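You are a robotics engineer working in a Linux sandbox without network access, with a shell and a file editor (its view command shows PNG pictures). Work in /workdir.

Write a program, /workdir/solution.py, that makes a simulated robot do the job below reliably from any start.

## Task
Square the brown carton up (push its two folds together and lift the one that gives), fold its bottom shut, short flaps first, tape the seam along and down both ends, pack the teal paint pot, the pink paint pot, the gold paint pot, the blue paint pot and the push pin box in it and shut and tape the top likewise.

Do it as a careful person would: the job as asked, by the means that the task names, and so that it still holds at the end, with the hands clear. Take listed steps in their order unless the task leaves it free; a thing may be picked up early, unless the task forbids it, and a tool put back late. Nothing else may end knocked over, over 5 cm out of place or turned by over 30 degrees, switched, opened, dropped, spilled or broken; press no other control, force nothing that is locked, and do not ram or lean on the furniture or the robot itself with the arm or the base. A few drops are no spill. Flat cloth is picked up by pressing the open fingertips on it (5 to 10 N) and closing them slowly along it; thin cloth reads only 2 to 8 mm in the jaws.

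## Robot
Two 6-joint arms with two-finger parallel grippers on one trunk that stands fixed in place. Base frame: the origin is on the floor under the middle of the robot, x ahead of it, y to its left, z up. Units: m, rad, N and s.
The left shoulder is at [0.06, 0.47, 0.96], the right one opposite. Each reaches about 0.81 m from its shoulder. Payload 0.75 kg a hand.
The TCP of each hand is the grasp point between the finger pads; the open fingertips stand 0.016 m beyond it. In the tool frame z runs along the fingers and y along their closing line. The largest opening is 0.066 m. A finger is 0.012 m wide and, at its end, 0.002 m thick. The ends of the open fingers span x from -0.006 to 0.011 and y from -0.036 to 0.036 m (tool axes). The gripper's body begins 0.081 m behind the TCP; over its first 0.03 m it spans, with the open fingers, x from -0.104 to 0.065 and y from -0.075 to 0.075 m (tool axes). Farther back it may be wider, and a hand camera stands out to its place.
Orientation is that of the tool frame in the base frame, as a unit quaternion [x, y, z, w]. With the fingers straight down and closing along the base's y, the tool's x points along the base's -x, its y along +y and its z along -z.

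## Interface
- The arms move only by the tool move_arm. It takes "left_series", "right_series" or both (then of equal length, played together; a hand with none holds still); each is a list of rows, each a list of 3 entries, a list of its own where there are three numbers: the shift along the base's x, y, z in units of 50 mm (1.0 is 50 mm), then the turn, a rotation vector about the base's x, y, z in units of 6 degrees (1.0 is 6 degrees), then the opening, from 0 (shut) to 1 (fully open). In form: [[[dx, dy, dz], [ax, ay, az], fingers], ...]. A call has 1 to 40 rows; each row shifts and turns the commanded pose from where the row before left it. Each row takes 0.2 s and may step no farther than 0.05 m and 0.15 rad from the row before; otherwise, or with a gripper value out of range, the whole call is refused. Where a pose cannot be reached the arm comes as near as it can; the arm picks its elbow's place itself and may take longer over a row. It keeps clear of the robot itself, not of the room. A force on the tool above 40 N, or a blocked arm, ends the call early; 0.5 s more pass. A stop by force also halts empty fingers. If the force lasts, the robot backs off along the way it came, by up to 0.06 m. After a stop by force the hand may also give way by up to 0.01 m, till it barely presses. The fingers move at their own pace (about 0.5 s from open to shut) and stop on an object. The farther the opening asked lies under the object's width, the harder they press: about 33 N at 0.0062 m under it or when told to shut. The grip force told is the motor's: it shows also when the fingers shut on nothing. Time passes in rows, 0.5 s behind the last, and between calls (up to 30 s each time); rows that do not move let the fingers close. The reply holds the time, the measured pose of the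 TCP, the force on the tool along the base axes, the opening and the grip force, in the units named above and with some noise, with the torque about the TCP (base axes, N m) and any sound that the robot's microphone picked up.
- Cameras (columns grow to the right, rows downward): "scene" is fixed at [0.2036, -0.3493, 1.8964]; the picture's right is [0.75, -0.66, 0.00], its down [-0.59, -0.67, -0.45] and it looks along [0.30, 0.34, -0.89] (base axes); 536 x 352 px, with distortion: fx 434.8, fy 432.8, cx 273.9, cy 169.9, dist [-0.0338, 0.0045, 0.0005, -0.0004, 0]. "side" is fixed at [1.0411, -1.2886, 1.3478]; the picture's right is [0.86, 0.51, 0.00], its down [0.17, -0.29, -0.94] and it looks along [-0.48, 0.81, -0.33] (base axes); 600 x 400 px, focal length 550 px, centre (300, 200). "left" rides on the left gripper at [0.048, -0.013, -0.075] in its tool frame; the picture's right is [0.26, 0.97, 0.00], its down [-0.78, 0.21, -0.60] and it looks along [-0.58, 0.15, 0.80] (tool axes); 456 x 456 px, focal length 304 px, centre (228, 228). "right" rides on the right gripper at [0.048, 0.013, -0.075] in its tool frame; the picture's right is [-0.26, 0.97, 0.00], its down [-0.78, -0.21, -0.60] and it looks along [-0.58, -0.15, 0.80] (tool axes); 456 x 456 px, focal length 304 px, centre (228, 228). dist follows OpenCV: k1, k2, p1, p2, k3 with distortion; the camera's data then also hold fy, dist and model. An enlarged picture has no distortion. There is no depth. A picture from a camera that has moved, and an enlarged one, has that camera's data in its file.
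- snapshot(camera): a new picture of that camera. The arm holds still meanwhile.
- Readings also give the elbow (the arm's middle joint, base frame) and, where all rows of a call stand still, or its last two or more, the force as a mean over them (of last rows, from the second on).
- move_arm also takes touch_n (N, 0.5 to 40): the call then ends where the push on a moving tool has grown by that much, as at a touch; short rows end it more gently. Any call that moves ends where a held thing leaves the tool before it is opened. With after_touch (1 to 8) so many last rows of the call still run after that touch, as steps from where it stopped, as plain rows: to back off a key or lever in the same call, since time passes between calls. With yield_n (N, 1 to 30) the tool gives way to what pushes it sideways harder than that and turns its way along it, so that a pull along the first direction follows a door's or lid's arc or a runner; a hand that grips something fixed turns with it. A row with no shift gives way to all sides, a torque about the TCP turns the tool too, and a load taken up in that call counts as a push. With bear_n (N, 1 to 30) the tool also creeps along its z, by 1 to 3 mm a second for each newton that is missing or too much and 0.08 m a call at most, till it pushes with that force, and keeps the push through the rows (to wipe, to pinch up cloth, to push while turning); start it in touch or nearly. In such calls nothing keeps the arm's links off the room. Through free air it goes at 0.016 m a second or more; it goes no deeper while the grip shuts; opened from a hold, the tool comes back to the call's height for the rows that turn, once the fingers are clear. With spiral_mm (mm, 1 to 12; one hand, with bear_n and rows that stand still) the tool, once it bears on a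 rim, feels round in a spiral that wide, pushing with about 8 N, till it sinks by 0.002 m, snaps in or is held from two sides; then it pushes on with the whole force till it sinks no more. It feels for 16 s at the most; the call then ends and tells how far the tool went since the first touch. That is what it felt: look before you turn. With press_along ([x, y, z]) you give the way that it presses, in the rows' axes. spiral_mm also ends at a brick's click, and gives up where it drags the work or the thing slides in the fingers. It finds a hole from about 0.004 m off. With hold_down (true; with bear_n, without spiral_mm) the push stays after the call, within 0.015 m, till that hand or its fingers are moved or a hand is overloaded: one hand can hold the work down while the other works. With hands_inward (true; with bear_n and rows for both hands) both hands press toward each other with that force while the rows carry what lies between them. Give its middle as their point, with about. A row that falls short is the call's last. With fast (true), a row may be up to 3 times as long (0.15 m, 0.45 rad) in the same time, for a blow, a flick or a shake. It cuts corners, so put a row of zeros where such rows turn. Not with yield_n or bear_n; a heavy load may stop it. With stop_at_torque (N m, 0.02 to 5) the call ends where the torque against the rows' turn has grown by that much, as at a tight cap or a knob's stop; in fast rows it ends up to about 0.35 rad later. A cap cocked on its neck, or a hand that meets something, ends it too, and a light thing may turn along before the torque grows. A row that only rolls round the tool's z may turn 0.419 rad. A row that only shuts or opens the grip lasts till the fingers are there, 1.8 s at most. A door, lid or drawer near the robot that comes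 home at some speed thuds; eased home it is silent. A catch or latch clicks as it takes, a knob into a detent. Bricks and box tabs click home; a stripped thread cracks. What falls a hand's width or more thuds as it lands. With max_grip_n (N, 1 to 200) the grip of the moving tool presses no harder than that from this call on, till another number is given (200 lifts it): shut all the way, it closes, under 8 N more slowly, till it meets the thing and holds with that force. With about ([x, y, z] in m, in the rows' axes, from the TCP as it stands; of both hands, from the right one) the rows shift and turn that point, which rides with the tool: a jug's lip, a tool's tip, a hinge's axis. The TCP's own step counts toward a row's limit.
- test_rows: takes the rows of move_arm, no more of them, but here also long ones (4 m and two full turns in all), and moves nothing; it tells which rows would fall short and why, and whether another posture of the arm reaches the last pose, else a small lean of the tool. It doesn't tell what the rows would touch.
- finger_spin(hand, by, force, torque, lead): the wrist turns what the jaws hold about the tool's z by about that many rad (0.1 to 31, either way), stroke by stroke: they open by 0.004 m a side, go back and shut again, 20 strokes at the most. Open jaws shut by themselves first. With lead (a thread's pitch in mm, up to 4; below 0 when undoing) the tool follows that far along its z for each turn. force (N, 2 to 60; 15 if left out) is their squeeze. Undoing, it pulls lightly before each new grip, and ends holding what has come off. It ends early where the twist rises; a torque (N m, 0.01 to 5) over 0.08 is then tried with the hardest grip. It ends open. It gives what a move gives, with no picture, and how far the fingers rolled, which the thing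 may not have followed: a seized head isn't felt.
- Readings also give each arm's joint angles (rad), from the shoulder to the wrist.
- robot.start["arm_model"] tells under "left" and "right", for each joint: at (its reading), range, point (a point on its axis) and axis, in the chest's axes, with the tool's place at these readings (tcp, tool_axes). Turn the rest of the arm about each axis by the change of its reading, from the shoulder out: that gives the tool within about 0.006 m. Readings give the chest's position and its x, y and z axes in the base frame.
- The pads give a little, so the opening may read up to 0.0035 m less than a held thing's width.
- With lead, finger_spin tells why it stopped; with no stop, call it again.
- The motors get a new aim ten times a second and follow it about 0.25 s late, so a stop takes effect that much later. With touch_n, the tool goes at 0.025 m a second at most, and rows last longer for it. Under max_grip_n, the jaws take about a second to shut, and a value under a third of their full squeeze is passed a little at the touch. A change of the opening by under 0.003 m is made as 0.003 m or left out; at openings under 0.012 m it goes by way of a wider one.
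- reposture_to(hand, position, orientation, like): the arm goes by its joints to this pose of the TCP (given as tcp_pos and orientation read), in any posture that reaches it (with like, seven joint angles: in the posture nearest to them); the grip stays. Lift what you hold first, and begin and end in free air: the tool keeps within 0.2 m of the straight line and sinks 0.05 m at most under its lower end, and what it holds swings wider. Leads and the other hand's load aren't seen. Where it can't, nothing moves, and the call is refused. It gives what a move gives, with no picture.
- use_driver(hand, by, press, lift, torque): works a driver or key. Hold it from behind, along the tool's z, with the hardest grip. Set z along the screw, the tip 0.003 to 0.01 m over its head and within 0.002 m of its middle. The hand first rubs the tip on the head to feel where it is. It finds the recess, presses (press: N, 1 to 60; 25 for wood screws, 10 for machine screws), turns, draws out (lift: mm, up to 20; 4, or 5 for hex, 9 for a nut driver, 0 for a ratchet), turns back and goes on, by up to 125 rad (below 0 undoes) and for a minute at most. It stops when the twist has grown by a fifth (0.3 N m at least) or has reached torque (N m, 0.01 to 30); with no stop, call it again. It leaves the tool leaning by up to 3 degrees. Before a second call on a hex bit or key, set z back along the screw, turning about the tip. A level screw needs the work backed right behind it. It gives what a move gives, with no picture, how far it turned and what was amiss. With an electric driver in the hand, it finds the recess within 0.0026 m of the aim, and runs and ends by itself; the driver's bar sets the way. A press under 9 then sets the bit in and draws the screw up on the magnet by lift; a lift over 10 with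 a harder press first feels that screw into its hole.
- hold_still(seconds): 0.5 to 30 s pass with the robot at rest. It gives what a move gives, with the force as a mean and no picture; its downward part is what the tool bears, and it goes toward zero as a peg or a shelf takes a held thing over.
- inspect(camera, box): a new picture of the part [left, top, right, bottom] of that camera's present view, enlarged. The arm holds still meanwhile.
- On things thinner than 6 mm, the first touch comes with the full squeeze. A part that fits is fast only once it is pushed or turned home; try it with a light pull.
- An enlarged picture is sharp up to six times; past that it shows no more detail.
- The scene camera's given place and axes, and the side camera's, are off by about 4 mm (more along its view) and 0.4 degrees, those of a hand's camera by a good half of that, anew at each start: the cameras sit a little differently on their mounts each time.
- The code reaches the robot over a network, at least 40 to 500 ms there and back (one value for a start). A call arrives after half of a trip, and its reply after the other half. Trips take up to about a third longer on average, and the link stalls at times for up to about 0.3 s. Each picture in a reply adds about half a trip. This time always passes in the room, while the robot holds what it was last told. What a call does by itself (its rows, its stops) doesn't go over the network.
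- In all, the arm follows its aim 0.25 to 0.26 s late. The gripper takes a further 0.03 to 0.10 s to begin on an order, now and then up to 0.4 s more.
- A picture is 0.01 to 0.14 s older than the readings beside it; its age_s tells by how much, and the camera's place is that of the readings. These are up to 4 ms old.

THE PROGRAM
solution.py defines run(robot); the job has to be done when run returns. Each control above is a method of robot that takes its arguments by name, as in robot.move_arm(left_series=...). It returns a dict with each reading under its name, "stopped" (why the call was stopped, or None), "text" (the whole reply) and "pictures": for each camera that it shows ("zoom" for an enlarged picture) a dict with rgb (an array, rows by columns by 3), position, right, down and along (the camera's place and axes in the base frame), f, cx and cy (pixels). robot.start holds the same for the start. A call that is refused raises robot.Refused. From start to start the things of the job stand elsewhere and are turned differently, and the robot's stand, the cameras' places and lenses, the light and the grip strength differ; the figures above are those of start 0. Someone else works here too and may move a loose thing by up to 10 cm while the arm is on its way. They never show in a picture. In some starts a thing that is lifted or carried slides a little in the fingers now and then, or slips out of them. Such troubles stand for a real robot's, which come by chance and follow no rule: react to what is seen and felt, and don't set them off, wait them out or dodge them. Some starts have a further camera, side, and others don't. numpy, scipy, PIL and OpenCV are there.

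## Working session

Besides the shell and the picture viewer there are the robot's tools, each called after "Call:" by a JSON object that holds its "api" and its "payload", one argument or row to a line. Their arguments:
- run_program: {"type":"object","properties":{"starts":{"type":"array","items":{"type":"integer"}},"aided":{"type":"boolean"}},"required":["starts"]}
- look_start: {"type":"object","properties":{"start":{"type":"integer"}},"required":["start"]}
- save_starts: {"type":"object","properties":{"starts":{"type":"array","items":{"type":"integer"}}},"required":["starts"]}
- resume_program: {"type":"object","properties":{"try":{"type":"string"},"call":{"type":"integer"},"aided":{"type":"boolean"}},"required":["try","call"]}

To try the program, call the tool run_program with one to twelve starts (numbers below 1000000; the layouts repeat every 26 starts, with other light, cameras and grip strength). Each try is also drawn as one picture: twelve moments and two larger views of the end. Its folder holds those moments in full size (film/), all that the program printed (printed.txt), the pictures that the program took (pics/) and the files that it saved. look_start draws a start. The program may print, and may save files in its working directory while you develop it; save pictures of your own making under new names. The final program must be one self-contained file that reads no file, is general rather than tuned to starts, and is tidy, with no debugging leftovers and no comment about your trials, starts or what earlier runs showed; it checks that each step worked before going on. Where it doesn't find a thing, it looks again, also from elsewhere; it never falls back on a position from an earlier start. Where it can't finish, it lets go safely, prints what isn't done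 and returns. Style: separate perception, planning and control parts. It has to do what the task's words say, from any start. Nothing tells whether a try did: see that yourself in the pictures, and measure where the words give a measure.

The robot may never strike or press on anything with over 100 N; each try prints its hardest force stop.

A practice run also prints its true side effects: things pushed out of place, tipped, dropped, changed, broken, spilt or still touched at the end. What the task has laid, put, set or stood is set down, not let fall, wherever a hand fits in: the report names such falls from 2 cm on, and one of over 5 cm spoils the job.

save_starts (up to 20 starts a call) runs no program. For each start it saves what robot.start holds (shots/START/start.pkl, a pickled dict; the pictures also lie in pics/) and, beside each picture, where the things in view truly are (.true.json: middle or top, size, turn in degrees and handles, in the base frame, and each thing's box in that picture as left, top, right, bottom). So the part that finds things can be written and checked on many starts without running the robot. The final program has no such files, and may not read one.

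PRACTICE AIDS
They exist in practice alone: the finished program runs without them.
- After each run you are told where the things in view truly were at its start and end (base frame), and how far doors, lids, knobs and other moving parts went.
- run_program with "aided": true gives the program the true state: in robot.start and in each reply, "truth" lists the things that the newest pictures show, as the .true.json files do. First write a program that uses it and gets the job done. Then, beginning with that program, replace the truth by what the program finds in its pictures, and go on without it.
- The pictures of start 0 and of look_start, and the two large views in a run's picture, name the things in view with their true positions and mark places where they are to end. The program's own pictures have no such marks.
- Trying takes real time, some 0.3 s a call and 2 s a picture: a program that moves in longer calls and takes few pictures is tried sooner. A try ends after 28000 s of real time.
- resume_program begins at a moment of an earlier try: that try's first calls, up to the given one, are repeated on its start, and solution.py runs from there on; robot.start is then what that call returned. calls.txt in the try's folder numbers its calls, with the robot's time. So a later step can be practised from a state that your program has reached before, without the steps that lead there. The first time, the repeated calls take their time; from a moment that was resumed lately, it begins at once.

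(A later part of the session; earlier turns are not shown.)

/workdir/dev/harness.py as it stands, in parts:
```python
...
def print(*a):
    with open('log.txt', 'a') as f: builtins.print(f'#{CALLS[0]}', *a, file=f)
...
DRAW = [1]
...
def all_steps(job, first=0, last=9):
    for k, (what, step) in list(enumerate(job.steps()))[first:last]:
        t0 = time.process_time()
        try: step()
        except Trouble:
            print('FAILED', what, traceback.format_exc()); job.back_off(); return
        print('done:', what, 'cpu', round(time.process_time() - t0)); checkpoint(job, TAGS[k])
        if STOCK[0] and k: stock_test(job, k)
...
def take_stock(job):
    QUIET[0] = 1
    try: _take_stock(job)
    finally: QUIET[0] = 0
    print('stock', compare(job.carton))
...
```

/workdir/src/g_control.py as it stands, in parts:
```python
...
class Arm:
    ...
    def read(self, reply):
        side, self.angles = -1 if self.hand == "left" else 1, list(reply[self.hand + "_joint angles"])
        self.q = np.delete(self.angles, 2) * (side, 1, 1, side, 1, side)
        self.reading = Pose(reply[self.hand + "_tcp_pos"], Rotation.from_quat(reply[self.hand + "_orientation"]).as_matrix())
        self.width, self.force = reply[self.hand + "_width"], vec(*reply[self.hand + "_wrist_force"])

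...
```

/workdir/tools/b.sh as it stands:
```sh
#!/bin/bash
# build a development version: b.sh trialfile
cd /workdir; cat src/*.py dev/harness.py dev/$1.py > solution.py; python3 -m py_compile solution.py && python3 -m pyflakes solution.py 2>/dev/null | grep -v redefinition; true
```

View /workdir/view/m.png

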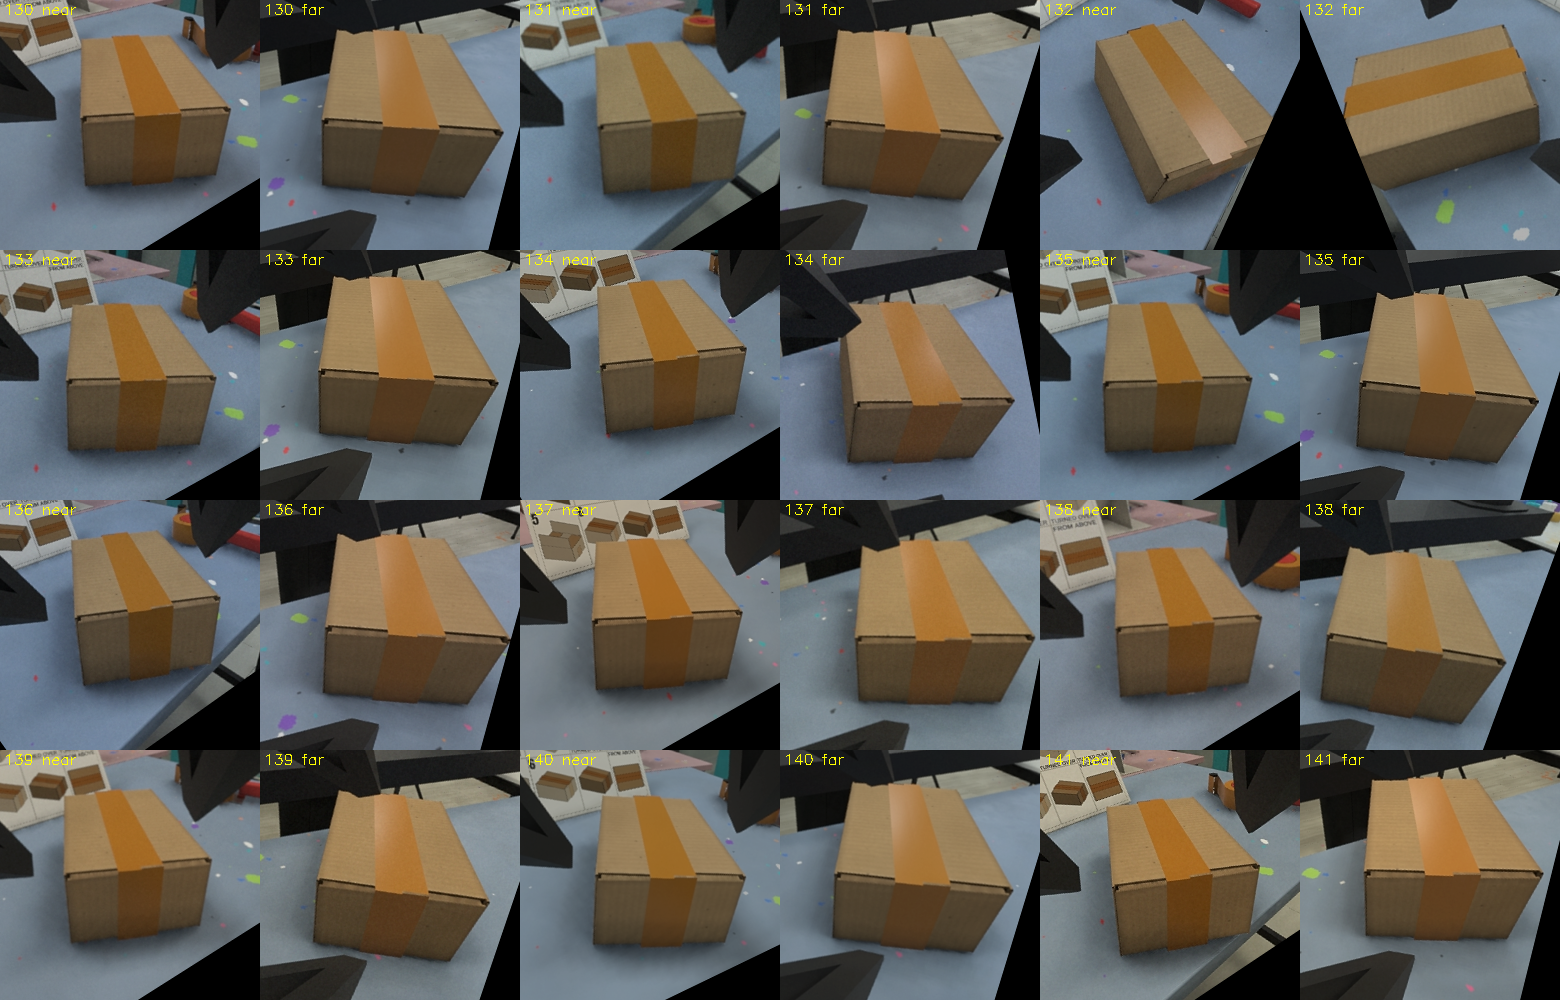

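```bash
cd /workdir && cp solution.py old/clean_156.py && cat > dev/all.py <<'E'
RESUME=None
def trial(job):
    DRAW[0]=0; QUIET[0]=1
    all_steps(job)
E
sed -i 's/finally: QUIET\[0\] = 0/finally: QUIET[0] = q/; s/^    QUIET\[0\] = 1$/    q = QUIET[0]; QUIET[0] = 1/' dev/harness.py; tools/b.sh all; cat tools/near.sh tools/nearall.py tools/lat2.py
```

```text
#!/bin/bash
# near.sh RUN : the near end of each stroke
grep -E "  tape -?[0-9]|gun seen|heard: snap|redness|> put_back" /workdir/runs/$1*/log.txt | awk '/tape -1[1-9][0-9] /{f=1} /> put_back/{f=0} /redness/{if (r++%2==0) print; next} f' | sed 's/ C [0-9]* -[0-9]* -[0-9]*//; s/gun seen None | hold [^r]*//; s/EST [^r]*/E /; s/ grip.*//; s/     */ /' | cut -c1-90 | head -${2:-50}
import sys,glob,re
import numpy as np
for d in sorted(sum((glob.glob(f'/workdir/runs/{r}*') for r in sys.argv[1:]),[])):
    S=[]
    for l in open(d+'/log.txt'):
        if '> tape_stroke' in l: S.append(dict(p=[],ev=[],res=''))
        if not S: continue
        m=re.match(r'#(\d+)\s+tape (\S+) (\S+) (\S+) (\S+) \| T (\S+) (\S+) (\S+) psi (\S+) C \S+ \S+ (\S+)',l)
        if m:
            v=[float(x) for x in m.groups()]; s=-1 if v[9]>90 else 1; S[-1]['p'].append((v[0],v[1],v[2],v[3],v[5]*s,v[6]*s,v[7],v[8]))
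        if 'snap' in l: S[-1]['ev'].append(int(l[1:].split()[0]))
        if 'tape_holds' in l: S[-1]['res']+=l.split()[2][0]+l.split()[3][0]+' '
        if 'trouble with tap' in l and 'does not lie' not in l: S[-1]['res']+=l.split(':')[1][:22]
    for s in S:
        p=np.array(s['p'])
        if len(p)<8: continue
        top=[r for r in p if r[1]<-60 and r[3]<15 and r[3]>5 and r[7]>-25]
        wall=[r for r in p if r[1]<-100 and r[3]<2 and r[7]<-50]
        f=lambda r:'%d,%d,%d'%tuple(r[4:7])+('*' if r[0] in s['ev'] else '')
        print(d[-7:],s['res'],'| top',f(top[-1]) if top else '','| wall',' '.join(f(r) for r in wall[:7]),'| snap',[e-int(wall[0][0]) if wall else e for e in s['ev']])
import sys,glob,re
import numpy as np
for d in sorted(sum((glob.glob(f'/workdir/runs/{r}*') for r in sys.argv[1:]),[])):
    S=[]
    for l in open(d+'/log.txt'):
        if '> tape_stroke' in l: S.append(dict(p=[],res='',seen=[]))
        if not S: continue
        m=re.match(r'#(\d+)\s+tape (\S+) (\S+) (\S+) (\S+) \| T (\S+) (\S+) (\S+) psi (\S+) C \S+ \S+ (\S+) sw (\S+)/(\S+)',l)
        if m:
            v=[float(x) for x in m.groups()]; s=-1 if v[9]>90 else 1; S[-1]['p'].append((v[0],v[1],v[2],v[3],v[5]*s,v[6]*s,v[7],v[8],v[10],v[11],v[4]))
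        if 'gun seen' in l: S[-1]['seen'].append(int(l[1:].split()[0]))
        if 'tape_holds' in l: S[-1]['res']+=l.split()[3][0]
    for s in S:
        p=np.array(s['p'])
        if len(p)<8: continue
        cut=s['seen'][1] if len(s['seen'])>1 else 1e9
        a=p[p[:,0]<cut]; b=p[(p[:,0]>cut)&(p[:,3]<15)&(p[:,3]>5)&(p[:,7]>-25)]
        wall=a[(a[:,3]<-4)&(a[:,1]<126)][1:]; top=a[(a[:,3]>5)&(a[:,1]<90)]
        f=lambda r:' '.join('%d'%x for x in r[:,5])
        print(d[-12:].replace('start',''),int(p[0,0]),s['res'],'| start %d wall'%p[1,5],f(wall),'| top',f(top[-3:]),'sw %.0f/%.0f'%(top[-1,8],top[-1,9]) if len(top) else '','| 2nd',f(b[::3]),'| w',int(a[:,10].max()))
```

Call:
{"api": "run_program", "payload": {
  "starts": [132,134,135],
  "aided": true
}}

```text
start 132: the program ran to its end; ended at 1865 s after 1048 calls; force stops 0; side effects: none; picture: runs/157_start132/film.png
truly, at the start (base frame, m): brown carton middle [0.451, 0.098, 0.742], turned -80.0 degrees; teal paint pot middle [0.704, 0.212, 0.76], turned -116.0 degrees; brown carton inside top [0.409, 0.091, 0.818], turned -80.0 degrees; pink paint pot middle [0.598, 0.367, 0.76], turned -60.0 degrees; gold paint pot middle [0.68, -0.13, 0.76], turned -95.0 degrees; blue paint pot middle [0.653, -0.289, 0.76], turned -70.0 degrees; push pin box middle [0.525, 0.275, 0.757], turned -87.0 degrees; brown carton left bottom flap middle [0.364, 0.113, 0.748], turned to 0.0 degrees (shut 90.0, open 0.0); brown carton left wall middle [0.445, 0.128, 0.748], turned to 2.0 degrees (shut 90.0, open 0.0); brown carton front bottom flap middle [0.366, 0.083, 0.742], turned to 0.0 degrees (shut 90.0, open 0.0); brown carton left top flap middle [0.526, 0.142, 0.748], turned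 to 0.0 degrees (shut 90.0, open 0.0); brown carton front top flap middle [0.536, 0.113, 0.742], turned to 0.0 degrees (shut 90.0, open 0.0); brown carton back bottom flap middle [0.392, -0.065, 0.751], turned to 0.0 degrees (shut 90.0, open 0.0); brown carton back wall middle [0.477, -0.05, 0.751], turned to 178.0 degrees (shut 90.0, open 0.0); brown carton back top flap middle [0.562, -0.034, 0.751], turned to 0.0 degrees (shut 90.0, open 0.0); red tape gun middle [0.566, -0.412, 0.769], turned 4.0 degrees
truly, at the end (base frame, m): brown carton middle [0.395, -0.117, 0.79], turned 151.0 degrees; teal paint pot middle [0.345, -0.04, 0.767], turned 155.0 degrees; brown carton inside top [0.431, -0.05, 0.748], turned 151.0 degrees; pink paint pot middle [0.483, -0.112, 0.767], turned 173.0 degrees; gold paint pot middle [0.376, 0.021, 0.767], turned -18.0 degrees; blue paint pot middle [0.515, -0.054, 0.767], turned -22.0 degrees; push pin box middle [0.427, -0.056, 0.764], turned 21.0 degrees; red tape gun middle [0.565, -0.417, 0.769], turned -9.0 degrees
truly, parts that move: brown carton left bottom flap turns from 90 (shut) to 0 (open) degrees: 0 at the start, -0.9 to 136.7 on the way, 89.7 at the end; brown carton left wall turns from 90 (shut) to 0 (open) degrees: 2 at the start, 2 to 135 on the way, 88.2 at the end; brown carton front bottom flap turns from 90 (shut) to 0 (open) degrees: 0 at the start, -4.2 to 90.3 on the way, 90 at the end; brown carton left top flap turns from 90 (shut) to 0 (open) degrees: 0 at the start, -1.3 to 125 on the way, 90 at the end; brown carton front top flap turns from 90 (shut) to 0 (open) degrees: 0 at the start, -48.4 to 90.3 on the way, 90.2 at the end; brown carton back bottom flap turns from 90 (shut) to 0 (open)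 degrees: 0 at the start, -9.3 to 90.3 on the way, 90 at the end; brown carton back wall turns from 90 (shut) to 0 (open) degrees: 178 at the start, 45 to 178 on the way, 91.8 at the end; brown carton back top flap turns from 90 (shut) to 0 (open) degrees: 0 at the start, -47.9 to 90.3 on the way, 90.3 at the end

start 134: the program ran to its end; ended at 2259 s after 1173 calls; force stops 0; side effects: none; picture: runs/157_start134/film.png
truly, at the start (base frame, m): brown carton middle [0.463, 0.092, 0.742], turned -93.0 degrees; teal paint pot middle [0.59, 0.215, 0.76], turned -79.0 degrees; brown carton inside top [0.421, 0.095, 0.818], turned -93.0 degrees; pink paint pot middle [0.61, 0.322, 0.76], turned -102.0 degrees; gold paint pot middle [0.499, -0.312, 0.76], turned -84.0 degrees; blue paint pot middle [0.743, -0.344, 0.76], turned -105.0 degrees; push pin box middle [0.463, 0.29, 0.757], turned -90.0 degrees; brown carton back bottom flap middle [0.369, -0.053, 0.751], turned to 0.0 degrees (shut 90.0, open 0.0); brown carton back wall middle [0.455, -0.057, 0.751], turned to 178.0 degrees (shut 90.0, open 0.0); brown carton left bottom flap middle [0.382, 0.127, 0.748], turned to 0.0 degrees (shut 90.0, open 0.0); brown carton front bottom flap middle [0.377, 0.097, 0.742], turned to 0.0 degrees (shut 90.0, open 0.0); brown carton back top flap middle [0.542, -0.062, 0.751], turned to 0.0 degrees (shut 90.0, open 0.0); brown carton left wall middle [0.464, 0.123, 0.748], turned to 2.0 degrees (shut 90.0, open 0.0); brown carton left top flap middle [0.547, 0.118, 0.748], turned to 0.0 degrees (shut 90.0, open 0.0); brown carton front top flap middle [0.549, 0.088, 0.742], turned to 0.0 degrees (shut 90.0, open 0.0); carton leaflet middle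 [0.768, -0.025, 0.873], turned -88.0 degrees
truly, at the end (base frame, m): brown carton middle [0.386, -0.125, 0.79], turned 148.0 degrees; teal paint pot middle [0.34, -0.048, 0.767], turned 26.0 degrees; brown carton inside top [0.427, -0.06, 0.748], turned 148.0 degrees; pink paint pot middle [0.476, -0.13, 0.767], turned -177.0 degrees; gold paint pot middle [0.375, 0.011, 0.767], turned -74.0 degrees; blue paint pot middle [0.514, -0.065, 0.767], turned -97.0 degrees; push pin box middle [0.426, -0.059, 0.764], turned 5.0 degrees; red tape gun middle [0.503, -0.475, 0.769], turned 3.0 degrees
truly, parts that move: brown carton back bottom flap turns from 90 (shut) to 0 (open) degrees: 0 at the start, -8.9 to 90.3 on the way, 90 at the end; brown carton back wall turns from 90 (shut) to 0 (open) degrees: 178 at the start, 45.6 to 178 on the way, 91.3 at the end; brown carton left bottom flap turns from 90 (shut) to 0 (open) degrees: 0 at the start, -0.3 to 136.9 on the way, 89.7 at the end; brown carton front bottom flap turns from 90 (shut) to 0 (open) degrees: 0 at the start, -3.3 to 90.3 on the way, 90 at the end; brown carton back top flap turns from 90 (shut) to 0 (open) degrees: 0 at the start, -46.1 to 90.3 on the way, 90.2 at the end; brown carton left wall turns from 90 (shut) to 0 (open) degrees: 2 at the start, 2 to 134.4 on the way, 88.7 at the end; brown carton left top flap turns from 90 (shut) to 0 (open) degrees: 0 at the start, -1.3 to 123.7 on the way, 89.9 at the end; brown carton front top flap turns from 90 (shut) to 0 (open) degrees: 0 at the start, -47.1 to 90.3 on the way, 90.2 at the end

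start 135: the program ran to its end; ended at 1939 s after 1071 calls; force stops 0; side effects: none; picture: runs/157_start135/film.png
truly, at the start (base frame, m): brown carton middle [0.475, 0.01, 0.742], turned -105.0 degrees; teal paint pot middle [0.555, 0.215, 0.76], turned -73.0 degrees; brown carton inside top [0.434, 0.021, 0.818], turned -105.0 degrees; pink paint pot middle [0.674, 0.346, 0.76], turned -45.0 degrees; gold paint pot middle [0.657, -0.217, 0.76], turned -73.0 degrees; blue paint pot middle [0.7, -0.296, 0.76], turned -94.0 degrees; push pin box middle [0.381, 0.287, 0.757], turned -58.0 degrees; brown carton back bottom flap middle [0.352, -0.111, 0.751], turned to 0.0 degrees (shut 90.0, open 0.0); brown carton back wall middle [0.435, -0.134, 0.751], turned to 178.0 degrees (shut 90.0, open 0.0); brown carton left bottom flap middle [0.404, 0.061, 0.748], turned to 0.0 degrees (shut 90.0, open 0.0); brown carton front bottom flap middle [0.392, 0.033, 0.742], turned to 0.0 degrees (shut 90.0, open 0.0); brown carton back top flap middle [0.518, -0.157, 0.751], turned to 0.0 degrees (shut 90.0, open 0.0); brown carton left wall middle [0.483, 0.039, 0.748], turned to 2.0 degrees (shut 90.0, open 0.0); brown carton front top flap middle [0.558, -0.013, 0.742], turned to 0.0 degrees (shut 90.0, open 0.0); brown carton left top flap middle [0.562, 0.017, 0.748], turned to 0.0 degrees (shut 90.0, open 0.0)
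truly, at the end (base frame, m): brown carton middle [0.394, -0.126, 0.79], turned 154.0 degrees; teal paint pot middle [0.338, -0.056, 0.767], turned 118.0 degrees; brown carton inside top [0.428, -0.057, 0.748], turned 154.0 degrees; pink paint pot middle [0.48, -0.127, 0.767], turned -146.0 degrees; gold paint pot middle [0.369, 0.009, 0.767], turned 6.0 degrees; blue paint pot middle [0.511, -0.062, 0.767], turned -72.0 degrees; push pin box middle [0.418, -0.068, 0.764], turned 22.0 degrees; red tape gun middle [0.554, -0.432, 0.769], turned 21.0 degrees
truly, parts that move: brown carton back bottom flap turns from 90 (shut) to 0 (open) degrees: 0 at the start, -7.8 to 90.3 on the way, 90 at the end; brown carton back wall turns from 90 (shut) to 0 (open) degrees: 178 at the start, 45.5 to 178 on the way, 91.7 at the end; brown carton left bottom flap turns from 90 (shut) to 0 (open) degrees: 0 at the start, -0.8 to 137.6 on the way, 89.7 at the end; brown carton front bottom flap turns from 90 (shut) to 0 (open) degrees: 0 at the start, -3.5 to 90.3 on the way, 90 at the end; brown carton back top flap turns from 90 (shut) to 0 (open) degrees: 0 at the start, -45.3 to 90.3 on the way, 90.3 at the end; brown carton left wall turns from 90 (shut) to 0 (open) degrees: 2 at the start, 2 to 134.5 on the way, 88.3 at the end; brown carton front top flap turns from 90 (shut) to 0 (open) degrees: 0 at the start, -45.2 to 90.3 on the way, 90.2 at the end; brown carton left top flap turns from 90 (shut) to 0 (open) degrees: 0 at the start, -1.3 to 125.2 on the way, 90 at the end
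```

```bash
cd /workdir; grep -h "trouble\|FAILED\|Traceback\|done: tidy" runs/157_*/log.txt | cut -c1-160; python3 tools/nearall.py 157_ ; python3 tools/lat2.py 157_
```

```text
#1048 done: tidying up cpu 0
#1003 trouble with taping the seam: the tape does not lie all along the seam and down both ends
#1173 done: tidying up cpu 0
#558 trouble with packing the teal paint pot: the teal paint pot has been moved
#1071 done: tidying up cpu 0
tart132 lT rT  | top -89,-2,12 | wall -127,2,-11 -118,-2,-15 -119,1,-33 -118,2,-46 -128,-1,-43 | snap [9]
tart132 lT rT  | top -93,-3,12 | wall -131,0,-7 -124,-2,-13 -127,-26,-30 -137,-2,2 -121,-3,4 -119,-3,7 -136,-28,-9 | snap [-82, 14]
tart134 lT rT  | top -85,2,12 | wall -128,1,-8 -120,0,-21 -119,-3,-38 -120,-1,-53 -135,3,-50 | snap [9]
tart134 lF  | top -93,3,12 | wall -141,3,-18 -123,1,-32 -123,2,-51* -123,2,-64 -144,3,-62 | snap [-76, 4, 9]
tart134 lT rT  | top -97,3,12 | wall -134,6,-10 -124,0,-26 -124,-5,-43 -125,-2,-57* -140,1,-55 | snap [-78, 6, 9]
tart135 lT rT  | top -87,2,12 | wall -122,1,-10 -122,-26,-27 -136,6,-17 -121,6,-22 -121,5,-40 -121,6,-53 -133,5,-52 | snap [12]
tart135 lT rT  | top -93,-1,12 | wall -125,13,-6 -125,-25,-25 -137,5,-12 -127,5,-16 -126,6,-37 -128,6,-54* -138,6,-51 | snap [-82, 9, 12]
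157_132 332 TT | start -2 wall -2 -8 -4 | top -4 0 1 sw -0/-0 | 2nd -1 0 0 -2 | w 20
157_132 922 TT | start -2 wall -3 -5 -6 -5 | top 2 2 1 sw 0/0 | 2nd -2 0 -1 -3 | w 20
157_134 340 TT | start 6 wall 3 3 2 7 7 | top 3 1 2 sw 1/-0 | 2nd 4 3 4 | w 20
157_134 889 F | start 0 wall -1 -3 0 1 0 | top 11 8 7 sw 1/0 | 2nd 7 5 4 | w 19
157_134 1056 TT | start -3 wall -3 -3 -3 1 -1 2 | top 3 2 2 sw 0/0 | 2nd 5 2 4 0 | w 20
157_135 374 TT | start 3 wall 0 0 -1 3 | top 3 0 -1 sw -0/0 | 2nd 3 1 2 1 | w 22
157_135 946 TT | start -2 wall -4 -1 0 0 | top -3 -1 0 sw 0/-0 | 2nd 3 -1 -1 -1 | w 22
```

```bash
cd /workdir && for s in 132 134; do echo == $s; grep -E "  tape -?[0-9]|gun seen|heard: snap|redness|> put_back|> tape_stroke" runs/157_start$s/log.txt | awk '/> tape_stroke/{n++} n==2' | awk '/tape -(9|1[0-9])[0-9] /{f=1} /> put_back/{f=0} /redness/{print; next} f' | sed 's/ C [0-9]* -[0-9]* -\?[0-9]*//; s/gun seen None | //; s/     */ /' | cut -c1-150; done
```

```text
== 132
#994 tape -97 0 11 19 | T 93 3 12 psi -10 sw -1.0/-0.1 grip -14/14
#996 tape -94 1 17 19 | T 91 2 17 psi -10 sw -0.7/-0.0 grip -15/15
#998 tape -94 2 20 19 | T 91 2 19 psi -10 sw -0.7/0.2 grip -15/15
#1000 tape -97 4 22 19 | T 95 1 23 psi -25 sw -0.2/0.5 grip -15/16
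#1002 tape -101 2 22 19 | T 104 -0 20 psi -38 sw -0.0/0.2 grip -14/15
#1004 tape -104 1 21 19 | T 108 -2 19 psi -52 sw 0.6/0.0 grip -13/15
#1006 tape -107 0 22 19 | T 107 -3 26 psi -68 sw 0.8/-0.0 grip -13/14
#1007 hold -60.4 -16.5 -24.0 rot 5.3 -39.6 1.3 EST -60.6 -17.7 -21.4 rot 6.9 -39.3 2.9 fit 79
#1008 tape -121 2 17 19 | T 119 1 21 psi -68 sw -0.4/0.1 grip -13/15
#1009 hold -62.1 -16.1 -24.0 rot 5.4 -38.9 1.2 EST -61.7 -18.0 -21.7 rot 6.9 -39.1 2.8 fit 91
#1010 tape -131 2 -9 19 | T 131 -0 -7 psi -68 sw 0.0/0.0 grip -13/16
#1011 hold -62.4 -16.2 -24.3 rot 5.6 -39.1 1.6 EST -61.8 -18.3 -21.7 rot 6.8 -38.9 2.7 fit 93
#1012 tape -122 0 -11 19 | T 124 2 -13 psi -67 sw -0.5/0.1 grip -12/14
#1013 hold -62.6 -16.4 -23.7 rot 4.4 -38.3 3.0 EST -61.7 -18.6 -21.2 rot 5.2 -37.7 3.3 fit 96
#1014 tape -116 -1 -26 19 | T 127 26 -30 psi -66 sw -10.3/-2.0 grip -13/18
#1015 hold -63.7 -17.8 -24.4 rot -6.3 -29.1 5.7 EST -61.9 -19.0 -21.5 rot -4.8 -28.7 8.9 fit 65
#1016 tape -130 2 -7 19 | T 137 2 2 psi -67 sw -9.5/-9.4 grip -35/39
#1017 tape -115 3 -5 18 | T 121 3 4 psi -68 sw -9.6/-9.2 grip -35/39
#1018 hold -63.2 -17.4 -25.1 rot -5.7 -29.1 4.9 EST -62.4 -19.0 -21.8 rot -4.4 -28.8 8.6 fit 68
#1019 tape -119 7 -7 18 | T 119 3 7 psi -70 sw -10.2/-8.3 grip -37/40
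#1020 hold -62.5 -17.2 -24.4 rot -5.6 -27.8 4.0 EST -61.8 -19.2 -21.7 rot -4.1 -27.9 8.1 fit 74
#1021 tape -93 -2 -18 18 | T 93 35 11 psi -75 sw -20.6/-12.7 grip -43/47
#1022 hold -63.0 -15.3 -24.1 rot -1.0 -21.7 -3.0 EST -61.1 -19.0 -20.4 rot -2.9 -25.6 7.2 fit 54
#1023 tape -136 -5 -19 18 | T 136 28 -9 psi -68 sw -17.1/-12.5 grip -37/44
#1024 heard: snap 
#1041 redness 1.9 1.9 2.0 1.9 1.9 1.9 1.9 1.9 1.9 1.9 1.2 1.2 1.2 1.2 1.3 1.3
#1043 redness 2.0 2.0 2.0 2.1 2.0 2.0 2.0 2.0 2.0 2.0 1.9 2.0 2.0 1.9 1.9 1.9
#1045 redness 1.9 1.9 1.9 1.9 1.9 1.9 1.9 1.9 1.9 1.9 3.1 2.5 2.3 2.1 2.0 1.9
#1047 redness 1.5 1.5 1.6 1.6 1.6 1.7 1.8 1.8 1.9 1.9 1.9 1.8 2.0 1.9 1.9 1.9
== 134
#955 tape -91 -2 11 18 | T 93 -3 12 psi -8 sw 0.9/-0.1 grip -14/12
#957 tape -100 1 17 18 | T 101 -6 17 psi -9 sw 1.2/0.2 grip -16/14
#959 tape -100 3 17 18 | T 100 -9 17 psi -9 sw 2.0/0.5 grip -17/15
#961 tape -104 1 18 18 | T 105 -10 18 psi -23 sw 2.4/0.2 grip -16/14
#963 tape -107 1 17 18 | T 108 -12 17 psi -37 sw 2.8/0.1 grip -16/14
#965 tape -111 2 18 18 | T 110 -14 18 psi -52 sw 3.2/0.3 grip -17/15
#967 tape -113 1 20 18 | T 116 -15 14 psi -64 sw 3.4/0.0 grip -16/14
#968 hold -66.1 -17.8 -25.4 rot 6.0 -31.6 -1.4 EST -61.2 -18.6 -25.6 rot 5.2 -31.3 -3.0 fit 41
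#969 tape -128 1 15 18 | T 130 -3 9 psi -64 sw 0.7/0.3 grip -14/14
#970 hold -68.1 -17.9 -25.6 rot 5.2 -31.6 -1.2 EST -62.9 -18.6 -25.5 rot 5.3 -31.0 -3.2 fit 41
#971 tape -136 -1 -14 18 | T 141 -3 -18 psi -64 sw 0.6/-0.4 grip -14/14
#972 hold -66.7 -18.9 -25.5 rot 5.2 -31.9 -1.2 EST -61.6 -18.9 -25.5 rot 6.2 -31.1 -3.5 fit 33
#973 tape -114 -3 -17 18 | T 123 -1 -32 psi -62 sw -0.8/-1.5 grip -16/16
#974 hold -68.2 -19.8 -25.4 rot 5.4 -31.2 2.3 EST -62.8 -19.0 -25.7 rot 6.1 -31.2 -3.3 fit 29
#975 heard: snap, rip 
#975 tape -120 -2 -36 18 | T 123 -2 -51 psi -61 sw -0.1/-0.7 grip -15/15
#976 hold -68.0 -19.0 -25.4 rot 5.0 -31.5 2.2 EST -63.1 -18.7 -25.5 rot 5.0 -31.3 -2.7 fit 32
#977 tape -120 -1 -50 18 | T 123 -2 -64 psi -61 sw -0.1/-0.5 grip -15/14
#978 hold -68.0 -18.7 -24.8 rot 4.9 -31.4 2.2 EST -63.1 -18.6 -25.3 rot 5.3 -31.2 -2.8 fit 29
#979 tape -132 1 -48 18 | T 144 -3 -62 psi -61 sw 0.7/0.2 grip -14/15
#980 heard: snap 
#997 redness 1.9 2.0 1.9 1.9 2.0 2.0 2.0 1.9 1.9 1.9 2.6 2.3 2.2 2.1 2.0 2.0
#999 redness 2.0 1.9 2.0 2.0 1.9 2.0 2.0 2.0 2.0 1.9 1.0 1.0 1.0 1.0 1.0 1.0
#1001 redness 2.0 2.0 2.0 2.0 1.9 1.9 1.9 1.9 1.9 1.9 1.0 1.0 1.0 1.0 1.0 1.0
#1003 redness 2.0 2.0 1.9 2.0 2.0 2.0 2.0 2.0 2.0 2.0 1.0 1.0 1.0 1.0 1.0 1.0
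```

```bash
cd /workdir && python3 tools/nearall.py 152_ 155_ | cut -c1-190; python3 tools/lat2.py 152_ | cut -c1-150
```

```text
tart105 lT rT  | top -88,7,11 | wall -133,7,-4 -121,7,-19 -121,11,-35 -120,10,-49 -136,15,-46 | snap [9]
tart106 lF  | top -92,6,11 | wall -121,6,-8 -125,8,-11 -126,7,-27 -127,9,-42 -140,9,-41 | snap [-30, 9]
tart106 lT rT  | top -86,4,12 | wall -128,4,-10 -122,-11,-21 -136,3,-4 -114,6,5 -139,-46,-11 | snap [10]
tart106 lT rT  | top -90,1,12 | wall -127,2,-8 -122,-3,-15 -136,1,-13 -121,-2,-18 -124,-19,-38 -137,1,-10 -125,0,-16 | snap [-79, 19]
tart107 lT rT  | top -93,1,12 | wall -124,12,-10 -119,5,-15 -120,6,-33 -122,-6,-52 -137,11,-30 -122,11,-34 -122,11,-46 | snap [14]
tart107 lT rT  | top -93,1,11 | wall -130,10,-6 -123,7,-15 -122,9,-32 -122,9,-48 -140,9,-47 | snap [-78, 9]
tart108 lT rT  | top -84,9,12 | wall -129,4,-3 -118,-6,-21 -135,5,-10 -119,5,-18 -119,5,-32 -119,5,-44 -119,3,-55 | snap [14]
tart108 lT rT  | top -91,2,12 | wall -129,1,-2 -125,-11,-21 -137,3,-12 -125,1,-18 -125,1,-32 -125,2,-47 -125,2,-54* | snap [-78, 11, 14]
tart109 lT rT  | top -106,-10,11 | wall -135,1,-18 -120,-2,-26 -137,2,-22 -120,-2,-26 -118,2,-43 -119,4,-59 -131,6,-54 | snap [12]
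tart109 lT rT  | top -95,1,11 | wall -132,3,-9 -123,-4,-26 -124,-5,-44 -124,2,-52* -123,2,-52 -124,2,-54 -131,3,-51 | snap [-78, 6, 13]
tart110 lT rT  | top -86,1,12 | wall -126,8,-5 -120,4,-10 -120,2,-26 -120,1,-40 -133,2,-38 | snap [9]
tart110 lT rT  | top -94,0,12 | wall -131,1,-5 -123,0,-10 -122,1,-22 -122,3,-39 -123,4,-44 -137,6,-42 | snap [-78, 11]
tart111 lT rT  | top -90,2,12 | wall -127,4,-12 -118,4,-18 -134,6,-13 -118,7,-19 -118,5,-38 -119,8,-56 -132,9,-51 | snap [12]
tart111 lT rT  | top -94,-5,12 | wall -132,1,-9 -124,-3,-15 -136,-1,-12 -124,-2,-16 -127,-29,-33 -137,-9,-5 -128,-10,-10 | snap [-79, 20]
tart112 lT rT  | top -91,4,12 | wall -129,0,-9 -121,-6,-28 -136,9,-22 -120,8,-27 -120,3,-46 -135,9,-28 -120,8,-34 | snap [17]
tart112 lT rT  | top -88,5,12 | wall -131,3,-6 -123,-8,-19 -139,3,-13 -124,1,-20 -124,2,-38 -124,1,-55* -139,2,-52 | snap [-76, 9, 12]
tart113 lT rT  | top -87,7,12 | wall -128,15,-6 -119,1,-23 -138,11,-15 -118,9,-20 -120,4,-37 -119,10,-54 -136,10,-52 | snap [12]
tart113 lT rT  | top -98,5,12 | wall -134,5,-7 -123,-5,-24 -123,-1,-43 -123,1,-58* -139,1,-55 | snap [-78, 6, 9]
tart114 lT rT  | top -89,3,11 | wall -124,9,-7 -123,-19,-21 -134,11,-5 -121,10,-10 -120,10,-25 -120,8,-42 -120,8,-47 | snap [14]
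tart114 lT rT  | top -94,3,11 | wall -129,10,-6 -125,-27,-24 -141,8,-7 -127,7,-16 -128,4,-33 -127,3,-50* -139,5,-48 | snap [-82, 9, 12]
tart115 lT rT  | top -89,7,11 | wall -124,12,-7 -120,-14,-19 -132,15,-10 -120,14,-15 -120,10,-32 -120,12,-49 -128,12,-44 | snap [12]
tart115 lF  moving the carton did moving the carton did moving the carton did | top  | wall -126,-8,-75 -143,13,-67 -126,19,-85 -126,8,-86 -128,8,-85 -152,2,-91 -129,-4,-87 | snap [-76, -54,
tart115 lT rT  | top -97,-3,11 | wall -136,4,-10 -126,-24,-22 -141,9,-9 -125,7,-15 -125,1,-33 -142,8,-15 -127,5,-23 | snap [-78, 17]
152_105 316 TT | start 3 wall 2 0 1 6 | top 2 4 5 sw 1/-0 | 2nd 0 4 6 7 | w 20
152_106 304 F | start 2 wall 4 6 10 13 | top 24 19 19 sw 5/0 | 2nd 8 5 5 5 | w 19
152_106 471 TT | start -1 wall -5 -1 -4 | top 0 -2 -3 sw 0/-0 | 2nd -1 2 4 4 | w 20
152_106 1009 TT | start -4 wall -7 -7 -2 -4 | top -8 -3 -3 sw 0/0 | 2nd -3 2 1 1 | w 20
152_107 348 TT | start 4 wall -1 3 2 | top 5 2 4 sw 0/0 | 2nd 10 4 4 1 | w 20
152_107 884 TT | start 4 wall 0 -2 4 4 | top 7 5 2 sw 0/-0 | 2nd 7 1 2 1 | w 20
152_108 320 TT | start 4 wall 1 1 2 | top 2 -1 6 sw 1/-1 | 2nd 2 7 7 9 | w 20
152_108 857 TT | start 0 wall 1 -1 0 0 | top -1 3 4 sw 1/-1 | 2nd -2 3 3 2 | w 20
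152_109 324 TT | start -4 wall 0 3 -2 | top -11 -12 -15 sw -4/0 | 2nd -7 -11 -7 -10 | w 19
152_109 908 TT | start 4 wall -1 -2 2 3 | top 9 3 -2 sw -1/-0 | 2nd -3 -3 2 | w 20
152_110 336 TT | start 7 wall 1 1 | top 4 0 -1 sw 0/-0 | 2nd 5 2 2 1 | w 20
152_110 861 TT | start 1 wall -1 1 1 0 | top 7 0 -1 sw 0/0 | 2nd 3 -1 -1 0 | w 20
152_111 346 TT | start -1 wall -2 -4 -4 | top -2 -1 -1 sw 0/-0 | 2nd -3 -3 -3 2 | w 20
152_111 891 TT | start -5 wall -9 -4 -4 -4 | top -11 -10 -5 sw 0/0 | 2nd -7 -7 -3 -5 | w 20
152_112 336 TT | start 0 wall -3 3 4 | top 2 2 4 sw 2/0 | 2nd 1 8 9 4 | w 20
152_112 852 TT | start 6 wall -2 4 3 3 | top 7 6 5 sw 2/0 | 2nd 0 4 5 | w 20
152_113 351 TT | start 3 wall 3 1 2 1 | top 12 8 6 sw 2/0 | 2nd 9 7 6 7 | w 20
152_113 946 TT | start 0 wall 0 1 -3 -1 -3 -1 | top 18 11 16 sw 2/-0 | 2nd 3 1 1 5 | w 20
152_114 359 TT | start 0 wall 1 0 2 3 | top 6 7 3 sw 0/-0 | 2nd 4 3 2 3 | w 21
152_114 931 TT | start 4 wall 0 5 2 4 | top 7 9 9 sw 1/0 | 2nd 3 3 2 0 | w 21
152_115 347 TT | start -2 wall -3 0 -2 | top -11 -19 -21 sw -6/0 | 2nd 4 5 5 8 | w 22
152_115 896 F | start -5 wall -10 -9 -5 -3 | top 17 7 6 sw 1/-0 | 2nd 16 13 | w 26
```

```bash
cd /workdir && cat > tools/nearz.py <<'E'
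import sys,glob,re
import numpy as np
rows=[]
for d in sorted(sum((glob.glob(f'/workdir/runs/{r}*') for r in sys.argv[1:]),[])):
    L=open(d+'/log.txt').read().split('\n'); S=[]
    for l in L:
        if '> tape_stroke' in l: S.append([])
        m=re.match(r'#(\d+)\s+tape (\S+) (\S+) (\S+) (\S+) \| T (\S+) (\S+) (\S+) psi (\S+) C \S+ \S+ (\S+) sw (\S+)/(\S+)',l)
        if m and S:
            v=[float(x) for x in m.groups()]; s=-1 if v[9]>90 else 1
            if v[8]<-50 and v[1]<-85: S[-1].append((v[1],v[2],v[3],v[5]*s,v[6]*s,v[7],v[10],v[11],s))
    for s in S:
        if len(s)<4: continue
        k=[i for i,r in enumerate(s) if r[2]<2][:1]
        if not k: continue
        print(d[-3:],'top' if s[0][8]<0 else 'bot',' '.join('%d/%d%s'%(r[2],r[5],'p' if abs(r[6])>5 else '')+('' if r[3]>-129 else '^') for r in s[k[0]:]))
E
python3 tools/nearz.py 149_ 150_ 151_ 152_ 155_ 157_ | sort -k2,2 | cut -c1-170
```

```text
105 bot -8/-4^ -13/-19 -29/-35 -44/-49 -41/-46^
106 bot -10/-10 -13/-21p -10/-4p^ -1/5p -9/12p -25/-11p^
106 bot -11/-8 -13/-11 -30/-27 -44/-42 -45/-41^
107 bot -13/-10 -16/-15 -33/-33 -49/-52p -35/-30p^ -38/-34p -51/-46p -48/-43p^
108 bot -6/-3^ -10/-21 -5/-10^ -10/-18 -23/-32 -35/-44 -47/-55 -41/-49^
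109 bot -12/-18^ -14/-26 -11/-22^ -15/-26 -35/-43 -49/-59 -48/-54^
110 bot -11/-5 -11/-10 -30/-26 -47/-40 -44/-38^
111 bot -12/-12 -13/-18 -10/-13^ -15/-19 -32/-38 -50/-56 -48/-51^
112 bot -12/-9^ -15/-28 -11/-22^ -17/-27 -37/-46 -17/-28^ -22/-34 -42/-50 -49/-59 -47/-57^
113 bot -11/-6 -15/-23 -10/-15^ -15/-20 -31/-37 -48/-54 -47/-52^
114 bot -9/-7 -12/-21p -9/-5p^ -12/-10p -27/-25p -43/-42p -49/-47p -45/-43p^
115 bot -11/-7 -11/-19p -10/-10p^ -13/-15p -31/-32p -46/-49p -43/-44p
132 bot -10/-11 -12/-15 -30/-33 -46/-46 -43/-43
134 bot -13/-8 -16/-21 -36/-38 -50/-53 -46/-50^
135 bot -13/-10 -16/-27p -12/-17p^ -16/-22p -38/-40p -50/-53p -47/-52p^
t78 bot -11/-15^ -13/-24 -10/-20^ -14/-27 -31/-41 -49/-58 -45/-52^
t79 bot -8/-10^ -12/-31 -45/-50 -45/-59 -33/-70^ -40/-78 -34/-85^ -39/-93 -49/-100 -44/-99^
t79 bot -9/-21^ -13/-28 -7/-11^ -14/-18 -30/-36 -16/-17^ -16/-18 -30/-35 -49/-48 -44/-47^
t80 bot -10/1 -8/0 -27/-25 -44/-42 -44/-40^
t81 bot -12/-9 -16/-9 -30/-36 -50/-49p -39/-42p^ -46/-48p -46/-39p^
t82 bot -8/-10^ -12/-17 -29/-31 -43/-48 -44/-43^
t83 bot -13/-9 -10/-18 -32/-36 -40/-54 -47/-52^
t84 bot -10/-12^ -13/-18 -31/-40p -13/-14p^ -19/-19p -33/-35p -47/-48p -45/-46p^
t84 bot -10/-15^ -14/-23 -33/-38 -50/-57 -46/-47^
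t84 bot -10/-16^ -11/-26 -9/-36p^ -14/-39p -47/-50p -45/-47p^
t84 bot -11/-13^ -13/-21 -36/-38 -50/-52 -46/-47^
t84 bot -11/-13^ -16/-20 -35/-38 -49/-52 -45/-52^
t85 bot -10/-13^ -12/-23 -9/-15^ -13/-19 -32/-34 -47/-48 -46/-48^
t87 bot -11/-10 -16/-19 -11/-24^ -16/-30 -32/-49 -50/-63 -47/-59^
t89 bot -11/-23^ -15/-22 -32/-38 -47/-55 -50/-59^
t91 bot -12/-17 -17/-23 -42/-42 -49/-50 -47/-49^
t92 bot -10/7 -7/12 -11/12 -7/12 -15/11 10/12
t92 bot -9/4 -4/12 -11/11 -13/11 10/20
106 top -7/-8 -12/-15 -9/-13^ -13/-18 -30/-38p -10/-10p^ -16/-16p -28/-30p -43/-43p -46/-47p -44/-45p^
107 top -10/-6^ -14/-15 -33/-32 -50/-48 -47/-47^
108 top -7/-2^ -12/-21 -5/-12^ -12/-18 -25/-32 -39/-47 -46/-54 -46/-50^
109 top -9/-9^ -14/-26 -35/-44 -44/-52 -43/-52 -44/-54 -43/-51^
110 top -9/-5^ -12/-10 -26/-22 -40/-39 -47/-44 -44/-42^
111 top -10/-9^ -11/-15 -8/-12^ -13/-16 -29/-33p -10/-5p^ -15/-10p -12/-10p^ -16/-15p -33/-30p -47/-46p^ -43/-41p^
112 top -11/-6^ -15/-19 -12/-13^ -17/-20 -33/-38 -50/-55 -50/-52^
113 top -10/-7^ -16/-24 -35/-43 -50/-58 -48/-55^
114 top -9/-6^ -15/-24p -9/-7p^ -15/-16p -32/-33p -49/-50p -46/-48p^
115 top -11/-10^ -12/-22p -10/-9p^ -14/-15p -34/-33p -15/-15p^ -21/-23p -38/-39p -47/-48p -46/-42p^
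115 top -13/-75 -10/-67^ -32/-85 -33/-86p -41/-85p -34/-91p^ -29/-87p^ -51/-88p^
132 top -9/-7^ -11/-13 -26/-30p -7/2p^ -5/4p -7/7p -18/11p -19/-9p^
134 top -14/-10^ -16/-26 -37/-43 -49/-57 -48/-55^
134 top -14/-18^ -17/-32 -36/-51 -50/-64 -48/-62^
135 top -11/-6 -15/-25p -12/-12p^ -17/-16p -36/-37p -50/-54p -50/-51p^
t78 top -10/-11^ -14/-27 -10/-14^ -15/-21 -29/-37 -47/-54 -45/-50^
t80 top -10/-7 -14/-15p -9/-8p^ -14/-12p -7/-5p^ -13/-11p -46/-27p -44/-24p^
t80 top -7/2 -3/4 -3/5 45/18
t80 top -9/-3 -4/5 -8/1 -5/4p -25/4p -30/4p -40/4p -41/4p -41/2p -41/2p -42/3p -42/3p -41/3p -8/18p
t81 top -13/-3 -15/-11 -32/-31 -50/-46 -48/-39^
t81 top -14/-8 -18/-14 -36/-33 -51/-41 -49/-38^
t82 top -7/-8^ -11/-12 -25/-25 -41/-42 -46/-49 -42/-46^
t83 top -11/-10^ -16/-13 -35/-30 -48/-42p -32/-26p^ -40/-33p -45/-32p^
t85 top -10/-7^ -15/-18 -38/-35 -45/-49 -43/-46^
t87 top -8/-13^ -16/-22 -27/-35 -28/-32 11/6
t87 top -9/-31^ -14/-25 -31/-41 -21/-46 -14/-25^ -19/-31 -20/-13^ -20/-10 -40/-31 -50/-43 -45/-36^
t89 top -13/-14^ -17/-19 -34/-38 -49/-53 -47/-53^
t91 top -11/-6 -15/-16 -10/-18^ -17/-23 -40/-43p -21/-24p^ -26/-28p -19/-20p^ -26/-28p -42/-44p -49/-50p -47/-48p^
```

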